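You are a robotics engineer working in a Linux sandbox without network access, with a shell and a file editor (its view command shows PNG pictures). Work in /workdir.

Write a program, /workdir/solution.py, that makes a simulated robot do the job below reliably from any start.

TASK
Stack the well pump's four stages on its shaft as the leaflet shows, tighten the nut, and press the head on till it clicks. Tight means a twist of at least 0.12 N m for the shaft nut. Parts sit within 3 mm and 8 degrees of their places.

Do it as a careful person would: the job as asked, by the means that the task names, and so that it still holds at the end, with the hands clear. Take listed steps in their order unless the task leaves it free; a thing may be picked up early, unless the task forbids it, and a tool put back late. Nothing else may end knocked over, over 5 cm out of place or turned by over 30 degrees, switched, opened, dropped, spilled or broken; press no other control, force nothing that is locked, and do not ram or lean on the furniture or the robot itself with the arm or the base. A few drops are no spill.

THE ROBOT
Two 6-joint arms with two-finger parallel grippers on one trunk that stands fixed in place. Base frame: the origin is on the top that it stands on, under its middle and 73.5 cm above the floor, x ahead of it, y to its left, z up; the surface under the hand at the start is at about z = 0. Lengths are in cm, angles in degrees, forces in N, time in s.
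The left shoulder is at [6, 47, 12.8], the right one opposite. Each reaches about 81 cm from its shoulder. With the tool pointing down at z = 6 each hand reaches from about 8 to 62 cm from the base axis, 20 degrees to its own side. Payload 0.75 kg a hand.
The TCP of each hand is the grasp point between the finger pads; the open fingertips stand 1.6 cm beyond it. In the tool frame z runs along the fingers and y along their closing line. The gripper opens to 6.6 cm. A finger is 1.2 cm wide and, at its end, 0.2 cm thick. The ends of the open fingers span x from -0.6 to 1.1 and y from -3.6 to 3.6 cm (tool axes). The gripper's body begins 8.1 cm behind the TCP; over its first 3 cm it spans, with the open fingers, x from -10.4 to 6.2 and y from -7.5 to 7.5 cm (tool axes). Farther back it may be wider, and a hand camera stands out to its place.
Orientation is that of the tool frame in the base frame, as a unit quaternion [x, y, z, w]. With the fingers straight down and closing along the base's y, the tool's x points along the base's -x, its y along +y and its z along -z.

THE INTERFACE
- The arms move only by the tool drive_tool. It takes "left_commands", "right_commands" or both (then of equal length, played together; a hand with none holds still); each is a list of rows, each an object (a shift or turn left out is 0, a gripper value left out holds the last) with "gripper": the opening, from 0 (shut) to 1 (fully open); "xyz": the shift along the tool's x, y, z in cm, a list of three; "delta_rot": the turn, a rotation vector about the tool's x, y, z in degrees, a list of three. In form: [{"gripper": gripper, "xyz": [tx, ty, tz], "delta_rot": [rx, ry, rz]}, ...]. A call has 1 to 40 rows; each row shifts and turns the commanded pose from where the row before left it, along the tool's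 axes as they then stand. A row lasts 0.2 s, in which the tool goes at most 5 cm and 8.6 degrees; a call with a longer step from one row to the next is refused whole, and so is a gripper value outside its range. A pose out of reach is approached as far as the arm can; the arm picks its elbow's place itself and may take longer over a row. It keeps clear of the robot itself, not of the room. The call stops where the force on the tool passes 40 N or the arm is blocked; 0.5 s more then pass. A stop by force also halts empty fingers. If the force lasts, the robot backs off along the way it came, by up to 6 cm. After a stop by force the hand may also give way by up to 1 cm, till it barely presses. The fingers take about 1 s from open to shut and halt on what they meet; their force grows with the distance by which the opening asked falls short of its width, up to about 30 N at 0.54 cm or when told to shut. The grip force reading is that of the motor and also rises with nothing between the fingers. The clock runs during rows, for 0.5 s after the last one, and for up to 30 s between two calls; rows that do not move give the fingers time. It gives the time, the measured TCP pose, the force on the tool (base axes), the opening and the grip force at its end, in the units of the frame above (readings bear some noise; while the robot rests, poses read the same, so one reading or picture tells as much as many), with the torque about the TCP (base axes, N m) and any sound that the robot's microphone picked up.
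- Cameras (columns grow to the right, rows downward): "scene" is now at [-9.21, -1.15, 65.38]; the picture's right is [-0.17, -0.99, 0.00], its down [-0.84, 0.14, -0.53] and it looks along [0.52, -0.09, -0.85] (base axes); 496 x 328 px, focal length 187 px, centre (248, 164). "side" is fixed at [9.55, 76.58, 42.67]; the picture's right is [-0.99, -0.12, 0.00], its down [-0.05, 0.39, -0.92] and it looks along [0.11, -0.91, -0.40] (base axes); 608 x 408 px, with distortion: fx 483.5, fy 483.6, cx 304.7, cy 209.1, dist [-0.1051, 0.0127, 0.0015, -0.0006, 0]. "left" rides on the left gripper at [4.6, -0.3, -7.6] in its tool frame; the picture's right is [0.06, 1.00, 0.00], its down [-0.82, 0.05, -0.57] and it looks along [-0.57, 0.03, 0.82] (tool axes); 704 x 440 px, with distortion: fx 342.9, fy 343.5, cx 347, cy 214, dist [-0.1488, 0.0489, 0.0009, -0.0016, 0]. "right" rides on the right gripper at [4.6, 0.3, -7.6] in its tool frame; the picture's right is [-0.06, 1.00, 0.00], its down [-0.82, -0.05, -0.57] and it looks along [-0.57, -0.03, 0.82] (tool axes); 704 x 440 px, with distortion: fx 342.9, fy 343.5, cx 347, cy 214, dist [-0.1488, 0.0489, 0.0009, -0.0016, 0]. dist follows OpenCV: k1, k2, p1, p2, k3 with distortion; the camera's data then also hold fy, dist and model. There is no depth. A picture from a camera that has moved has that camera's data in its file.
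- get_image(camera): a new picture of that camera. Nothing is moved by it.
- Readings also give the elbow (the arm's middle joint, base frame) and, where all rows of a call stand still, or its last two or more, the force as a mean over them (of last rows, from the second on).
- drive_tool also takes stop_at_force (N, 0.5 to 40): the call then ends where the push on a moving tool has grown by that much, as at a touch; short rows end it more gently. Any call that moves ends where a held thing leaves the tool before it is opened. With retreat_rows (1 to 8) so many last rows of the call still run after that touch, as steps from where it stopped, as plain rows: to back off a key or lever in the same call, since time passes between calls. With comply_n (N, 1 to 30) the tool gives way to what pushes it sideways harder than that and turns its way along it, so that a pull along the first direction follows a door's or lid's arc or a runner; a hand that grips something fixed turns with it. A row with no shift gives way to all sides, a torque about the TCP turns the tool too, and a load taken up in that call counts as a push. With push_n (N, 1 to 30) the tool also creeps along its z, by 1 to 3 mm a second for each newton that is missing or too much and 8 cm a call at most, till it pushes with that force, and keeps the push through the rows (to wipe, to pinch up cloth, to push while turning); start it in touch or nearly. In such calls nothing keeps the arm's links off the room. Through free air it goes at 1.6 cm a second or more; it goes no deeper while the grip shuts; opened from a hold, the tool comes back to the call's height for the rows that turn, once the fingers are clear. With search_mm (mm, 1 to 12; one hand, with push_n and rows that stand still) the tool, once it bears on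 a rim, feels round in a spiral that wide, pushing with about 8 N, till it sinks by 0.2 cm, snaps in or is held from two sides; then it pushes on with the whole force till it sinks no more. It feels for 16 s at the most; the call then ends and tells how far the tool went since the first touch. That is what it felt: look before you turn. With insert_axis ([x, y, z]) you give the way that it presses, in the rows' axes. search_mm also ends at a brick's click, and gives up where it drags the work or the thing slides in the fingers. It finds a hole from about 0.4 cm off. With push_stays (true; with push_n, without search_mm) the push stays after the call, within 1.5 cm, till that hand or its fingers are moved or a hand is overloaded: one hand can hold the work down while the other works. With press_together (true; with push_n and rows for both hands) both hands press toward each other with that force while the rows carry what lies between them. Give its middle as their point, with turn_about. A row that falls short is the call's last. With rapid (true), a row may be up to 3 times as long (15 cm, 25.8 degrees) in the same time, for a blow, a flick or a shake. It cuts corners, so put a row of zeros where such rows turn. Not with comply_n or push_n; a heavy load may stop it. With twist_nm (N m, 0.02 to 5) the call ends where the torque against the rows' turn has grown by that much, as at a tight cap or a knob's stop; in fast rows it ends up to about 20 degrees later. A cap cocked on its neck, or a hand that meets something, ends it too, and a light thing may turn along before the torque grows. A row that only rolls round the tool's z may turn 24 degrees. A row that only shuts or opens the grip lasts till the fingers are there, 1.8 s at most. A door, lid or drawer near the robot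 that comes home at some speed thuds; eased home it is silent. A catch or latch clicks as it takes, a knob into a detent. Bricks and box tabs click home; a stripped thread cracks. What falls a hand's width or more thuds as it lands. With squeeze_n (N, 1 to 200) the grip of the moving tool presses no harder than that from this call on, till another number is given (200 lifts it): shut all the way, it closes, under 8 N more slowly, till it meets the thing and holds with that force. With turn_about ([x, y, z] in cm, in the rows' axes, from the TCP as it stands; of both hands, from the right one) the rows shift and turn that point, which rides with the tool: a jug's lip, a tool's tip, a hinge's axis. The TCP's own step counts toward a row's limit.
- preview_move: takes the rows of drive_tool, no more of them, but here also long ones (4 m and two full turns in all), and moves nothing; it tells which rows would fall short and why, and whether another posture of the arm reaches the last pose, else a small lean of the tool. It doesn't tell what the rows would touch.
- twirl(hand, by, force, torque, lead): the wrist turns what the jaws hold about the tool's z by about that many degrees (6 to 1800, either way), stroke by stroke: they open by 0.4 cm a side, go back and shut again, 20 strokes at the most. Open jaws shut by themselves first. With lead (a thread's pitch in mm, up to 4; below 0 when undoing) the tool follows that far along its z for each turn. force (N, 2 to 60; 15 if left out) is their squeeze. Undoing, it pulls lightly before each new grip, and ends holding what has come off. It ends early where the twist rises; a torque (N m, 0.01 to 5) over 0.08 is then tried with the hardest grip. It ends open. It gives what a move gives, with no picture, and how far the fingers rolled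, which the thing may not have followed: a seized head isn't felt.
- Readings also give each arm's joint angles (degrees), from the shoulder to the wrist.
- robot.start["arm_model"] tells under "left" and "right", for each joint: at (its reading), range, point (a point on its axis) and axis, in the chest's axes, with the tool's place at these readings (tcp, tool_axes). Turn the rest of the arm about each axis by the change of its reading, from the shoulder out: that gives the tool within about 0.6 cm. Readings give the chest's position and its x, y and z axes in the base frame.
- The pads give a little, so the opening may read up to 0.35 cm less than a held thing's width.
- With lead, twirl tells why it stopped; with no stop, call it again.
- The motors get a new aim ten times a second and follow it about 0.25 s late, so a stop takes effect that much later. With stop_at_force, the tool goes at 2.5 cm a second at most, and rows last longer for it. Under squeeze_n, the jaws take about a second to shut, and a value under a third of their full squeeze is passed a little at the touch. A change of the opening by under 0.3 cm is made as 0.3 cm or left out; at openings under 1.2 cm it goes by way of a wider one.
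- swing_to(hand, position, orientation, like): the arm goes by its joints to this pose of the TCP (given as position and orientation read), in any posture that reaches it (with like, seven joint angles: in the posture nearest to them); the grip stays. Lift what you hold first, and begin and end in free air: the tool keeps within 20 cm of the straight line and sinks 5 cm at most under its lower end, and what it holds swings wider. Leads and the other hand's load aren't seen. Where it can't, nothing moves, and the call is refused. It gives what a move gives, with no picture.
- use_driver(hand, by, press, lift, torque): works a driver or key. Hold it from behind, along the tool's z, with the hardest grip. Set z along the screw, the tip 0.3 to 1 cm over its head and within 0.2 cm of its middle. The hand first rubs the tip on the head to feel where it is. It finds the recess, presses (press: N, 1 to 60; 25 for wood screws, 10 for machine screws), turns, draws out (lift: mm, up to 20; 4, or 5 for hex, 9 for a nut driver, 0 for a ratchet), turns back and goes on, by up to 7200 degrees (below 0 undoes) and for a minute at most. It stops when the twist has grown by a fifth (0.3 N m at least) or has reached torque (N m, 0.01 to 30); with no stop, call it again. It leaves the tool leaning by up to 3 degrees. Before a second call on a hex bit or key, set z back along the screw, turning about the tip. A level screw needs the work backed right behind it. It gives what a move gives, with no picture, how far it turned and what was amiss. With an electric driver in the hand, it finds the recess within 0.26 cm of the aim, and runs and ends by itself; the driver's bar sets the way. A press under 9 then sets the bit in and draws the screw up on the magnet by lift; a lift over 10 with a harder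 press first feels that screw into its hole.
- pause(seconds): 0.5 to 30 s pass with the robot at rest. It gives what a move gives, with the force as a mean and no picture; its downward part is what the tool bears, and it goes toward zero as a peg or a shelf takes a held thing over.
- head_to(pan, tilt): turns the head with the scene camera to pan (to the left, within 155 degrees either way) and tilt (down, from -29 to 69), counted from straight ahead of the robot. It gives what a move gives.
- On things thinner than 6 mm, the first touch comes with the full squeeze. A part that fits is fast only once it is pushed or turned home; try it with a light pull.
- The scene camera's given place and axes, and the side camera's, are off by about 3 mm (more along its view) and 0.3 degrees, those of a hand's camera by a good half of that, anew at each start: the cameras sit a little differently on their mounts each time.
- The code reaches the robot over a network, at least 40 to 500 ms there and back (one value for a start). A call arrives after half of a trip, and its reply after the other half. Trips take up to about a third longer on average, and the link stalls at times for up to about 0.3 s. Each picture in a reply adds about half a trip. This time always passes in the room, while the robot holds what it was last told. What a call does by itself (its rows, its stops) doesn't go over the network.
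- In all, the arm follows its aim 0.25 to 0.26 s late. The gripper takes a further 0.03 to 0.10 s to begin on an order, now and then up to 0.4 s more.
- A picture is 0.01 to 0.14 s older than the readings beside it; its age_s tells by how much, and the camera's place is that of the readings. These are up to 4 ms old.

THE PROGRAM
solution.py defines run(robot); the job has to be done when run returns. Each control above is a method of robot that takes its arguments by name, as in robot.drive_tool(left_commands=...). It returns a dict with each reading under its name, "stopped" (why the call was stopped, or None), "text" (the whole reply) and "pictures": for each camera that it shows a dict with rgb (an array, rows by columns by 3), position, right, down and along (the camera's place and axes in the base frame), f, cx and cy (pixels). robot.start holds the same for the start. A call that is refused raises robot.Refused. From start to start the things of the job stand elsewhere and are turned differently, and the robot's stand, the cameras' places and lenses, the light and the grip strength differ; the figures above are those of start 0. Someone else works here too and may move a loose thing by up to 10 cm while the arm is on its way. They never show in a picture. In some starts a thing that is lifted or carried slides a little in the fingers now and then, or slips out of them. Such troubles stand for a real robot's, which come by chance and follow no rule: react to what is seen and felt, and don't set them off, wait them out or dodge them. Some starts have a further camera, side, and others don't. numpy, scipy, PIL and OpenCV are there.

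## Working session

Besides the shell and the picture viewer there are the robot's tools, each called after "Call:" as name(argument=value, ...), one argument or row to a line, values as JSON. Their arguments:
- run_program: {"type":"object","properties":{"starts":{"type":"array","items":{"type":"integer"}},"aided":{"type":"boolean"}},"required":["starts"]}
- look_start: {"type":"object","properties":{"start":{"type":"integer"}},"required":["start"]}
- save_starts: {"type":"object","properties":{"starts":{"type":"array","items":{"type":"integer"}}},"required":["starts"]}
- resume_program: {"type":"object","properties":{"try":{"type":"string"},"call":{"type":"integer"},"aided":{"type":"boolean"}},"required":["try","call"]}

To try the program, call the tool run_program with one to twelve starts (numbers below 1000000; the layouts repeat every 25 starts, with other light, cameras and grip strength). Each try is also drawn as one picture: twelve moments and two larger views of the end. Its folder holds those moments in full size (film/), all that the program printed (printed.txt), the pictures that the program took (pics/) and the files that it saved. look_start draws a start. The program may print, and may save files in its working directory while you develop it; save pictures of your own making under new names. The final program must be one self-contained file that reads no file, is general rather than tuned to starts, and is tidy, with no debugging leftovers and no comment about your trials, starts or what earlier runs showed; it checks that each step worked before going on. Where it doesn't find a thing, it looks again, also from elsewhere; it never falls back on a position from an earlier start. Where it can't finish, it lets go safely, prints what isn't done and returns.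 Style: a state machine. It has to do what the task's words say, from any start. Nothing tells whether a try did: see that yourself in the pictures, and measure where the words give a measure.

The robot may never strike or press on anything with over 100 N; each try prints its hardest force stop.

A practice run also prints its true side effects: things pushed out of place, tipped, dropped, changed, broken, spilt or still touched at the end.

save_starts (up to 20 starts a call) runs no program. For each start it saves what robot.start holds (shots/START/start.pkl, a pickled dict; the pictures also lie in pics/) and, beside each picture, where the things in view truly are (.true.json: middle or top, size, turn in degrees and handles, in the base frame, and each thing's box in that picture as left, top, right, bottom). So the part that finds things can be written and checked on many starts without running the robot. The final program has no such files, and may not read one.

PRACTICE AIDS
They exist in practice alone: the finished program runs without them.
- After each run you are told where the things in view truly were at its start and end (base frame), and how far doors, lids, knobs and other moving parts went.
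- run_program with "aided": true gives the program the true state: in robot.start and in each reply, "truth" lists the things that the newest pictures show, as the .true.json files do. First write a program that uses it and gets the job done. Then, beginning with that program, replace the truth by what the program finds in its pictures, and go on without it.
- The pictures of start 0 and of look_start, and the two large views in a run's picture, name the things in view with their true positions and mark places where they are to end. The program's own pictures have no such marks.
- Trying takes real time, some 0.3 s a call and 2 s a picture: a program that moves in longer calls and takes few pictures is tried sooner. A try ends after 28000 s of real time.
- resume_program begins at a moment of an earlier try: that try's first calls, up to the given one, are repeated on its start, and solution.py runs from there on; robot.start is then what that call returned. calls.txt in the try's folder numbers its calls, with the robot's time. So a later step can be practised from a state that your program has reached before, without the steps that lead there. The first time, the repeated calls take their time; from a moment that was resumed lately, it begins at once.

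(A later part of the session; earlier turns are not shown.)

View /workdir/v.png

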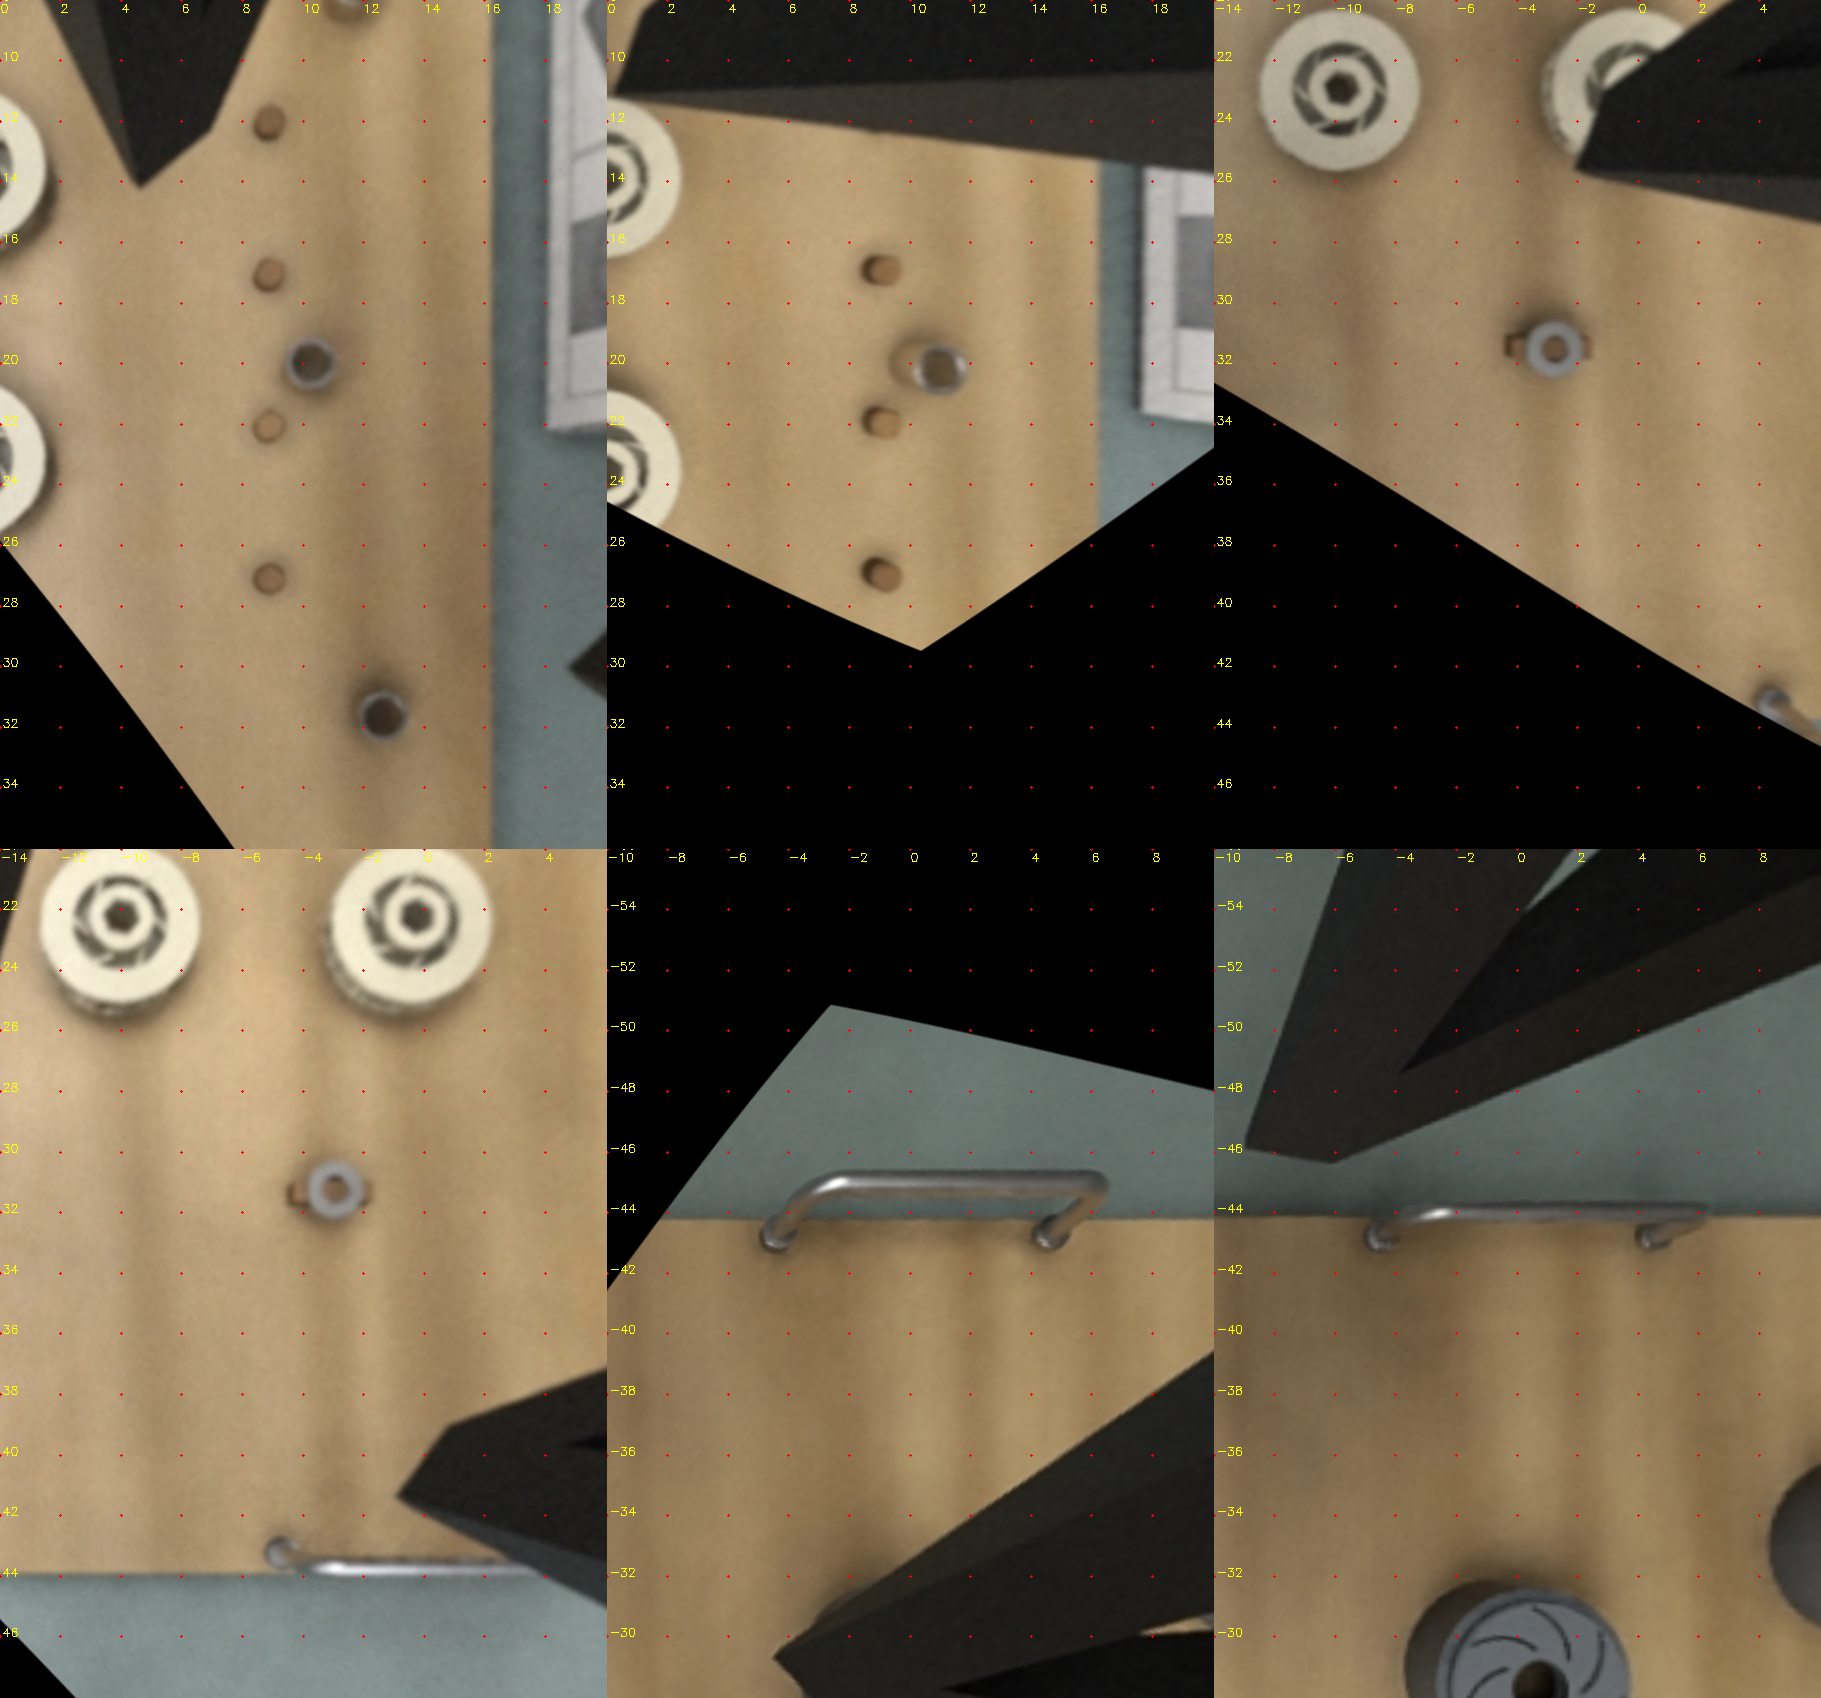

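```bash
cd /workdir && ls && cat src/10_basics.py src/20_view.py
```

```text
an3.py
an3_1.pkl
an3_4.pkl
an3_6.pkl
an4.py
ba0.pkl
ba0.py
ba1.pkl
ba1.py
ba2.py
build.sh
dbg.py
dev
fing.py
fing2.py
fr.py
fr2.py
g1.py
g2.py
g3.py
g4.py
kin.py
m_scene.png
m_side.png
pics
runs
shots
solution.py
src
start0
t_cal.py
tools.py
tr.py
v.png
v2.png
vis0.py
"""Builds the four-stage well pump: stacks the parts, tightens the nut, presses the head on.

Lengths are in cm and angles in radians unless a name says otherwise.  The world frame is the
base frame as tied to the pump: each arm is calibrated against the pump with its own camera.
"""
from dataclasses import dataclass, field

import cv2
import numpy as np
from scipy.spatial.transform import Rotation

DEG = np.pi / 180
UP = np.array([0.0, 0.0, 1.0])


class Trouble(Exception):
    """A step did not work."""


# ---------------------------------------------------------------- geometry

def vec(*values):
    return np.array(values, float)


def unit(v):
    return v / np.maximum(np.linalg.norm(v, axis=-1, keepdims=True), 1e-12)


def dist(a, b):
    return float(np.linalg.norm(np.subtract(a, b)))


def wrap(angle, period=2 * np.pi):
    return (angle + period / 2) % period - period / 2


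def rot_x(a):
    return np.array([[1, 0, 0], [0, np.cos(a), -np.sin(a)], [0, np.sin(a), np.cos(a)]])


def rot_y(a):
    return np.array([[np.cos(a), 0, np.sin(a)], [0, 1, 0], [-np.sin(a), 0, np.cos(a)]])


def rot_z(a):
    return np.array([[np.cos(a), -np.sin(a), 0], [np.sin(a), np.cos(a), 0], [0, 0, 1]])


def rot(v):
    return cv2.Rodrigues(np.asarray(v, float))[0]


def rot_vector(R):
    return Rotation.from_matrix(R).as_rotvec()


def turn_onto(a, b):
    """The least rotation that takes direction a to direction b."""
    axis = np.cross(a, b)
    return rot(unit(axis) * np.arctan2(np.linalg.norm(axis), a @ b))


def heading_of(v):
    return float(np.arctan2(v[1], v[0]))


def hand_axes(heading, tilt):
    """Tool axes with the fingers pointing down and leaning by `tilt` toward `heading`."""
    return rot_z(heading) @ rot_y(np.pi - tilt)


@dataclass
class Pose:
    p: np.ndarray
    R: np.ndarray = field(default_factory=lambda: np.eye(3))

    def __mul__(self, other):
        return Pose(self.p + self.R @ other.p, self.R @ other.R)

    def __call__(self, points):
        return np.asarray(points, float) @ self.R.T + self.p

    @property
    def inverse(self):
        return Pose(-self.R.T @ self.p, self.R.T)

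    @property
    def axis(self):
        return self.R[:, 2]

    def shifted(self, by):
        return Pose(self.p + by, self.R)

    def nudged(self, x):
        """Shifted by x[:3] and turned by x[3:6], both in the axes of the outer frame."""
        return Pose(self.p + x[:3], rot(x[3:6]) @ self.R)

    def offset_from(self, other):
        return np.r_[self.p - other.p, rot_vector(self.R @ other.R.T)]


def jacobian(function, x, step=1e-5):
    y = function(x)
    return y, np.stack([(function(x + step * e) - y) / step for e in np.eye(len(x))], -1)


# Outlines are arrays [n, 2, 3]: a point on an edge and a second one just along that edge.

def arc(radius, z, count=36, middle=0.0, span=2 * np.pi, centre=(0, 0)):
    a = middle + span * ((np.arange(count) + 0.5) / count - 0.5)
    a = np.stack([a, a + 0.01], 1)
    return np.stack([centre[0] + radius * np.cos(a), centre[1] + radius * np.sin(a), z + 0 * a], -1)


def line(a, b, count=12):
    t = (np.arange(count) + 0.5) / count
    return np.asarray(a, float) + np.stack([t, t + 1e-3], 1)[..., None] * np.subtract(b, a)


def hexagon(flats, z, count=6):
    """A hexagon with a corner on the x axis; the ends of its sides are left out."""
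    c = [rot_z(k * 60 * DEG) @ vec(flats / np.sqrt(3), 0, z) for k in range(7)]
    return np.concatenate([line(0.9 * a + 0.1 * b, 0.1 * a + 0.9 * b, count) for a, b in zip(c, c[1:])])


def flanks(radius, low, high, eye, count=8):
    """The two straight sides of a cylinder round the z axis, as seen from `eye`."""
    spread = np.arccos(min(radius / max(np.hypot(*eye[:2]), 1e-6), 1))
    feet = [rot_z(heading_of(eye) + s * spread) @ vec(radius, 0, 0) for s in (-1, 1)]
    return np.concatenate([line(f + low * UP, f + high * UP, count) for f in feet])


def behind_cylinder(points, eye, radius, low, high):
    """Which points a cylinder round the z axis hides from `eye`."""
    ray = eye - points
    a = np.maximum((ray[:, :2] ** 2).sum(1), 1e-9)
    b = (ray[:, :2] * points[:, :2]).sum(1) / a
    root = b * b - ((points[:, :2] ** 2).sum(1) - radius ** 2) / a
    half = np.sqrt(np.maximum(root, 0))
    caps = (vec(low, high)[:, None] - points[:, 2]) / np.where(np.abs(ray[:, 2]) < 1e-6, 1e-6, ray[:, 2])
    enter = np.maximum(np.maximum(-b - half, caps.min(0)), 0.01)
    return (root > 0) & (enter < np.minimum(np.minimum(-b + half, caps.max(0)), 1))


# ---------------------------------------------------------------- pictures

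@dataclass
class Fit:
    x: np.ndarray
    information: np.ndarray
    support: float          # share of the visible outline that lies on an edge
    seen: int               # number of outline points in view


class View:
    """A picture with its lens and its camera's pose; measures outlines against its edges."""

    def __init__(self, picture, pose=None):
        self.rgb = np.asarray(picture["rgb"])
        self.focal = vec(picture["f"], picture.get("fy", picture["f"]))
        self.centre = vec(picture["cx"], picture["cy"])
        self.lens = np.asarray(picture.get("dist", np.zeros(5)), float)
        axes = np.array([picture["right"], picture["down"], picture["along"]], float).T
        self.pose = pose or Pose(np.array(picture["position"], float), axes)
        self.open = np.zeros(self.rgb.shape[:2], np.float32)
        self.open[3:-3, 3:-3] = 1
        self.light = self.rgb * np.float32(0.65 / np.percentile(self.rgb.max(2), 90))
        self.slopes = {}

    def pixels(self, points):
        """Pixels of points given in the camera's frame."""
        depth = np.maximum(points[..., 2], 1e-3)
        x, y = np.clip(points[..., 0] / depth, -2, 2), np.clip(points[..., 1] / depth, -2, 2)
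        k, rr = self.lens, x * x + y * y
        gain = 1 + rr * (k[0] + rr * (k[1] + rr * k[4]))
        return np.stack([x * gain + 2 * k[2] * x * y + k[3] * (rr + 2 * x * x),
                         y * gain + k[2] * (rr + 2 * y * y) + 2 * k[3] * x * y], -1) * self.focal + self.centre

    def project(self, points):
        return self.pixels(self.pose.inverse(points))

    def ground(self, pixels, z):
        """The world points at height z that these pixels show."""
        matrix = np.array([[self.focal[0], 0, self.centre[0]], [0, self.focal[1], self.centre[1]], [0, 0, 1]])
        flat = cv2.undistortPoints(np.reshape(pixels, (-1, 1, 2)).astype(float), matrix, self.lens)[:, 0]
        rays = np.c_[flat, np.ones(len(flat))] @ self.pose.R.T
        return self.pose.p + rays * ((z - self.pose.p[2]) / np.minimum(rays[:, 2:], -1e-3))

    @staticmethod
    def sample(image, pixels):
        shape = pixels.shape[:-1]
        where = pixels.reshape(shape[0], -1, 2).astype(np.float32)
        return cv2.remap(image, where, None, cv2.INTER_LINEAR).reshape(shape + image.shape[2:])

    def shows(self, pixels):
        return self.sample(self.open, pixels) > 0.99

    def slope(self, pixels, blur):
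        """Colour gradients along x and y, and the gain that evens out dark and bright places."""
        if blur not in self.slopes:
            soft = cv2.GaussianBlur(self.light, (0, 0), blur)
            self.slopes[blur] = [cv2.Scharr(soft, -1, 1, 0), cv2.Scharr(soft, -1, 0, 1),
                                 np.float32(np.hypot(blur, 1) / 80) / np.sqrt(soft.mean(2) + 0.01)]
        return [self.sample(g, pixels) for g in self.slopes[blur]]

    @staticmethod
    def normals(pixels):
        return unit(pixels[..., 1, :] - pixels[..., 0, :])[..., ::-1] * vec(1, -1)

    def match(self, outlines, blur=1.5, scale=0.02):
        """How well each of many outlines [m, n, 2, 3] (camera frame) lies along edges, 0 to 1."""
        scores = []
        for first in range(0, len(outlines), 2000):
            pixels = self.pixels(outlines[first:first + 2000].astype(np.float32))
            n, at = self.normals(pixels).astype(np.float32), pixels[..., 0, :]
            gx, gy, gain = self.slope(at, blur)
            across = gain * np.linalg.norm(gx * n[..., :1] + gy * n[..., 1:], axis=-1)
            along = gain * np.linalg.norm(gx * n[..., 1:] - gy * n[..., :1], axis=-1)
            visible = self.shows(at)
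            value = np.maximum(across - along, 0) / (across + scale) * visible
            scores.append(value.sum(1) / np.maximum(visible.sum(1), 0.6 * visible.shape[1]))
        return np.concatenate(scores)

    def nearest_edges(self, at, n, reach):
        """Distance along n to the best edge within reach, and that edge's strength."""
        t = np.arange(-reach - 1, reach + 1.01, 0.5)
        gx, gy, gain = self.slope(at[:, None] + t[:, None] * n[:, None], 0.7)
        s = np.linalg.norm(gx * n[:, None, :1] + gy * n[:, None, 1:], axis=-1)
        peaks = np.zeros_like(s)
        peaks[:, 2:-2] = (gain * s)[:, 2:-2] * (s[:, 2:-2] >= s[:, 1:-3]) * (s[:, 2:-2] > s[:, 3:-1])
        best = np.clip(np.argmax(peaks * np.exp(-(t / reach) ** 2), 1), 2, len(t) - 3)
        rows = np.arange(len(at))
        a, b, c = s[rows, best - 2], s[rows, best], s[rows, best + 2]
        return t[best] + np.clip(0.5 * (a - c) / np.minimum(a - 2 * b + c, -1e-6), -0.5, 0.5), peaks[rows, best]

    def fit(self, outline, x, spread, reaches=(4, 3, 2, 2, 1.5), faint=0.01):
        """Moves outline(x) (camera frame) onto the edges; x is expected within `spread` of zero."""
        x, prior = np.array(x, float), np.diag(np.asarray(spread, float) ** -2)
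        for reach in reaches:
            pixels = self.pixels(outline(x))
            at, n = pixels[:, 0], self.normals(pixels)
            visible = self.shows(at)
            gap, strength = self.nearest_edges(at, n, reach)
            _, J = jacobian(lambda z: (self.pixels(outline(z)[:, 0]) * n).sum(1), x)
            trust = visible * (strength > faint) * strength / (strength + faint) / 0.5 ** 2
            step = np.zeros(len(x))
            for width in (reach / 2, reach / 4, reach / 4):
                weight = trust / (1 + ((gap - J @ step) / width) ** 2) ** 1.5
                information = J.T @ (J * weight[:, None])
                step = np.linalg.solve(information + prior, J.T @ (weight * gap) - prior @ x)
            x += step
        hits = (trust > 0) & (np.abs(gap - J @ step) < 0.7)
        return Fit(x, information, hits.sum() / max(visible.sum(), 1), int(visible.sum()))
```

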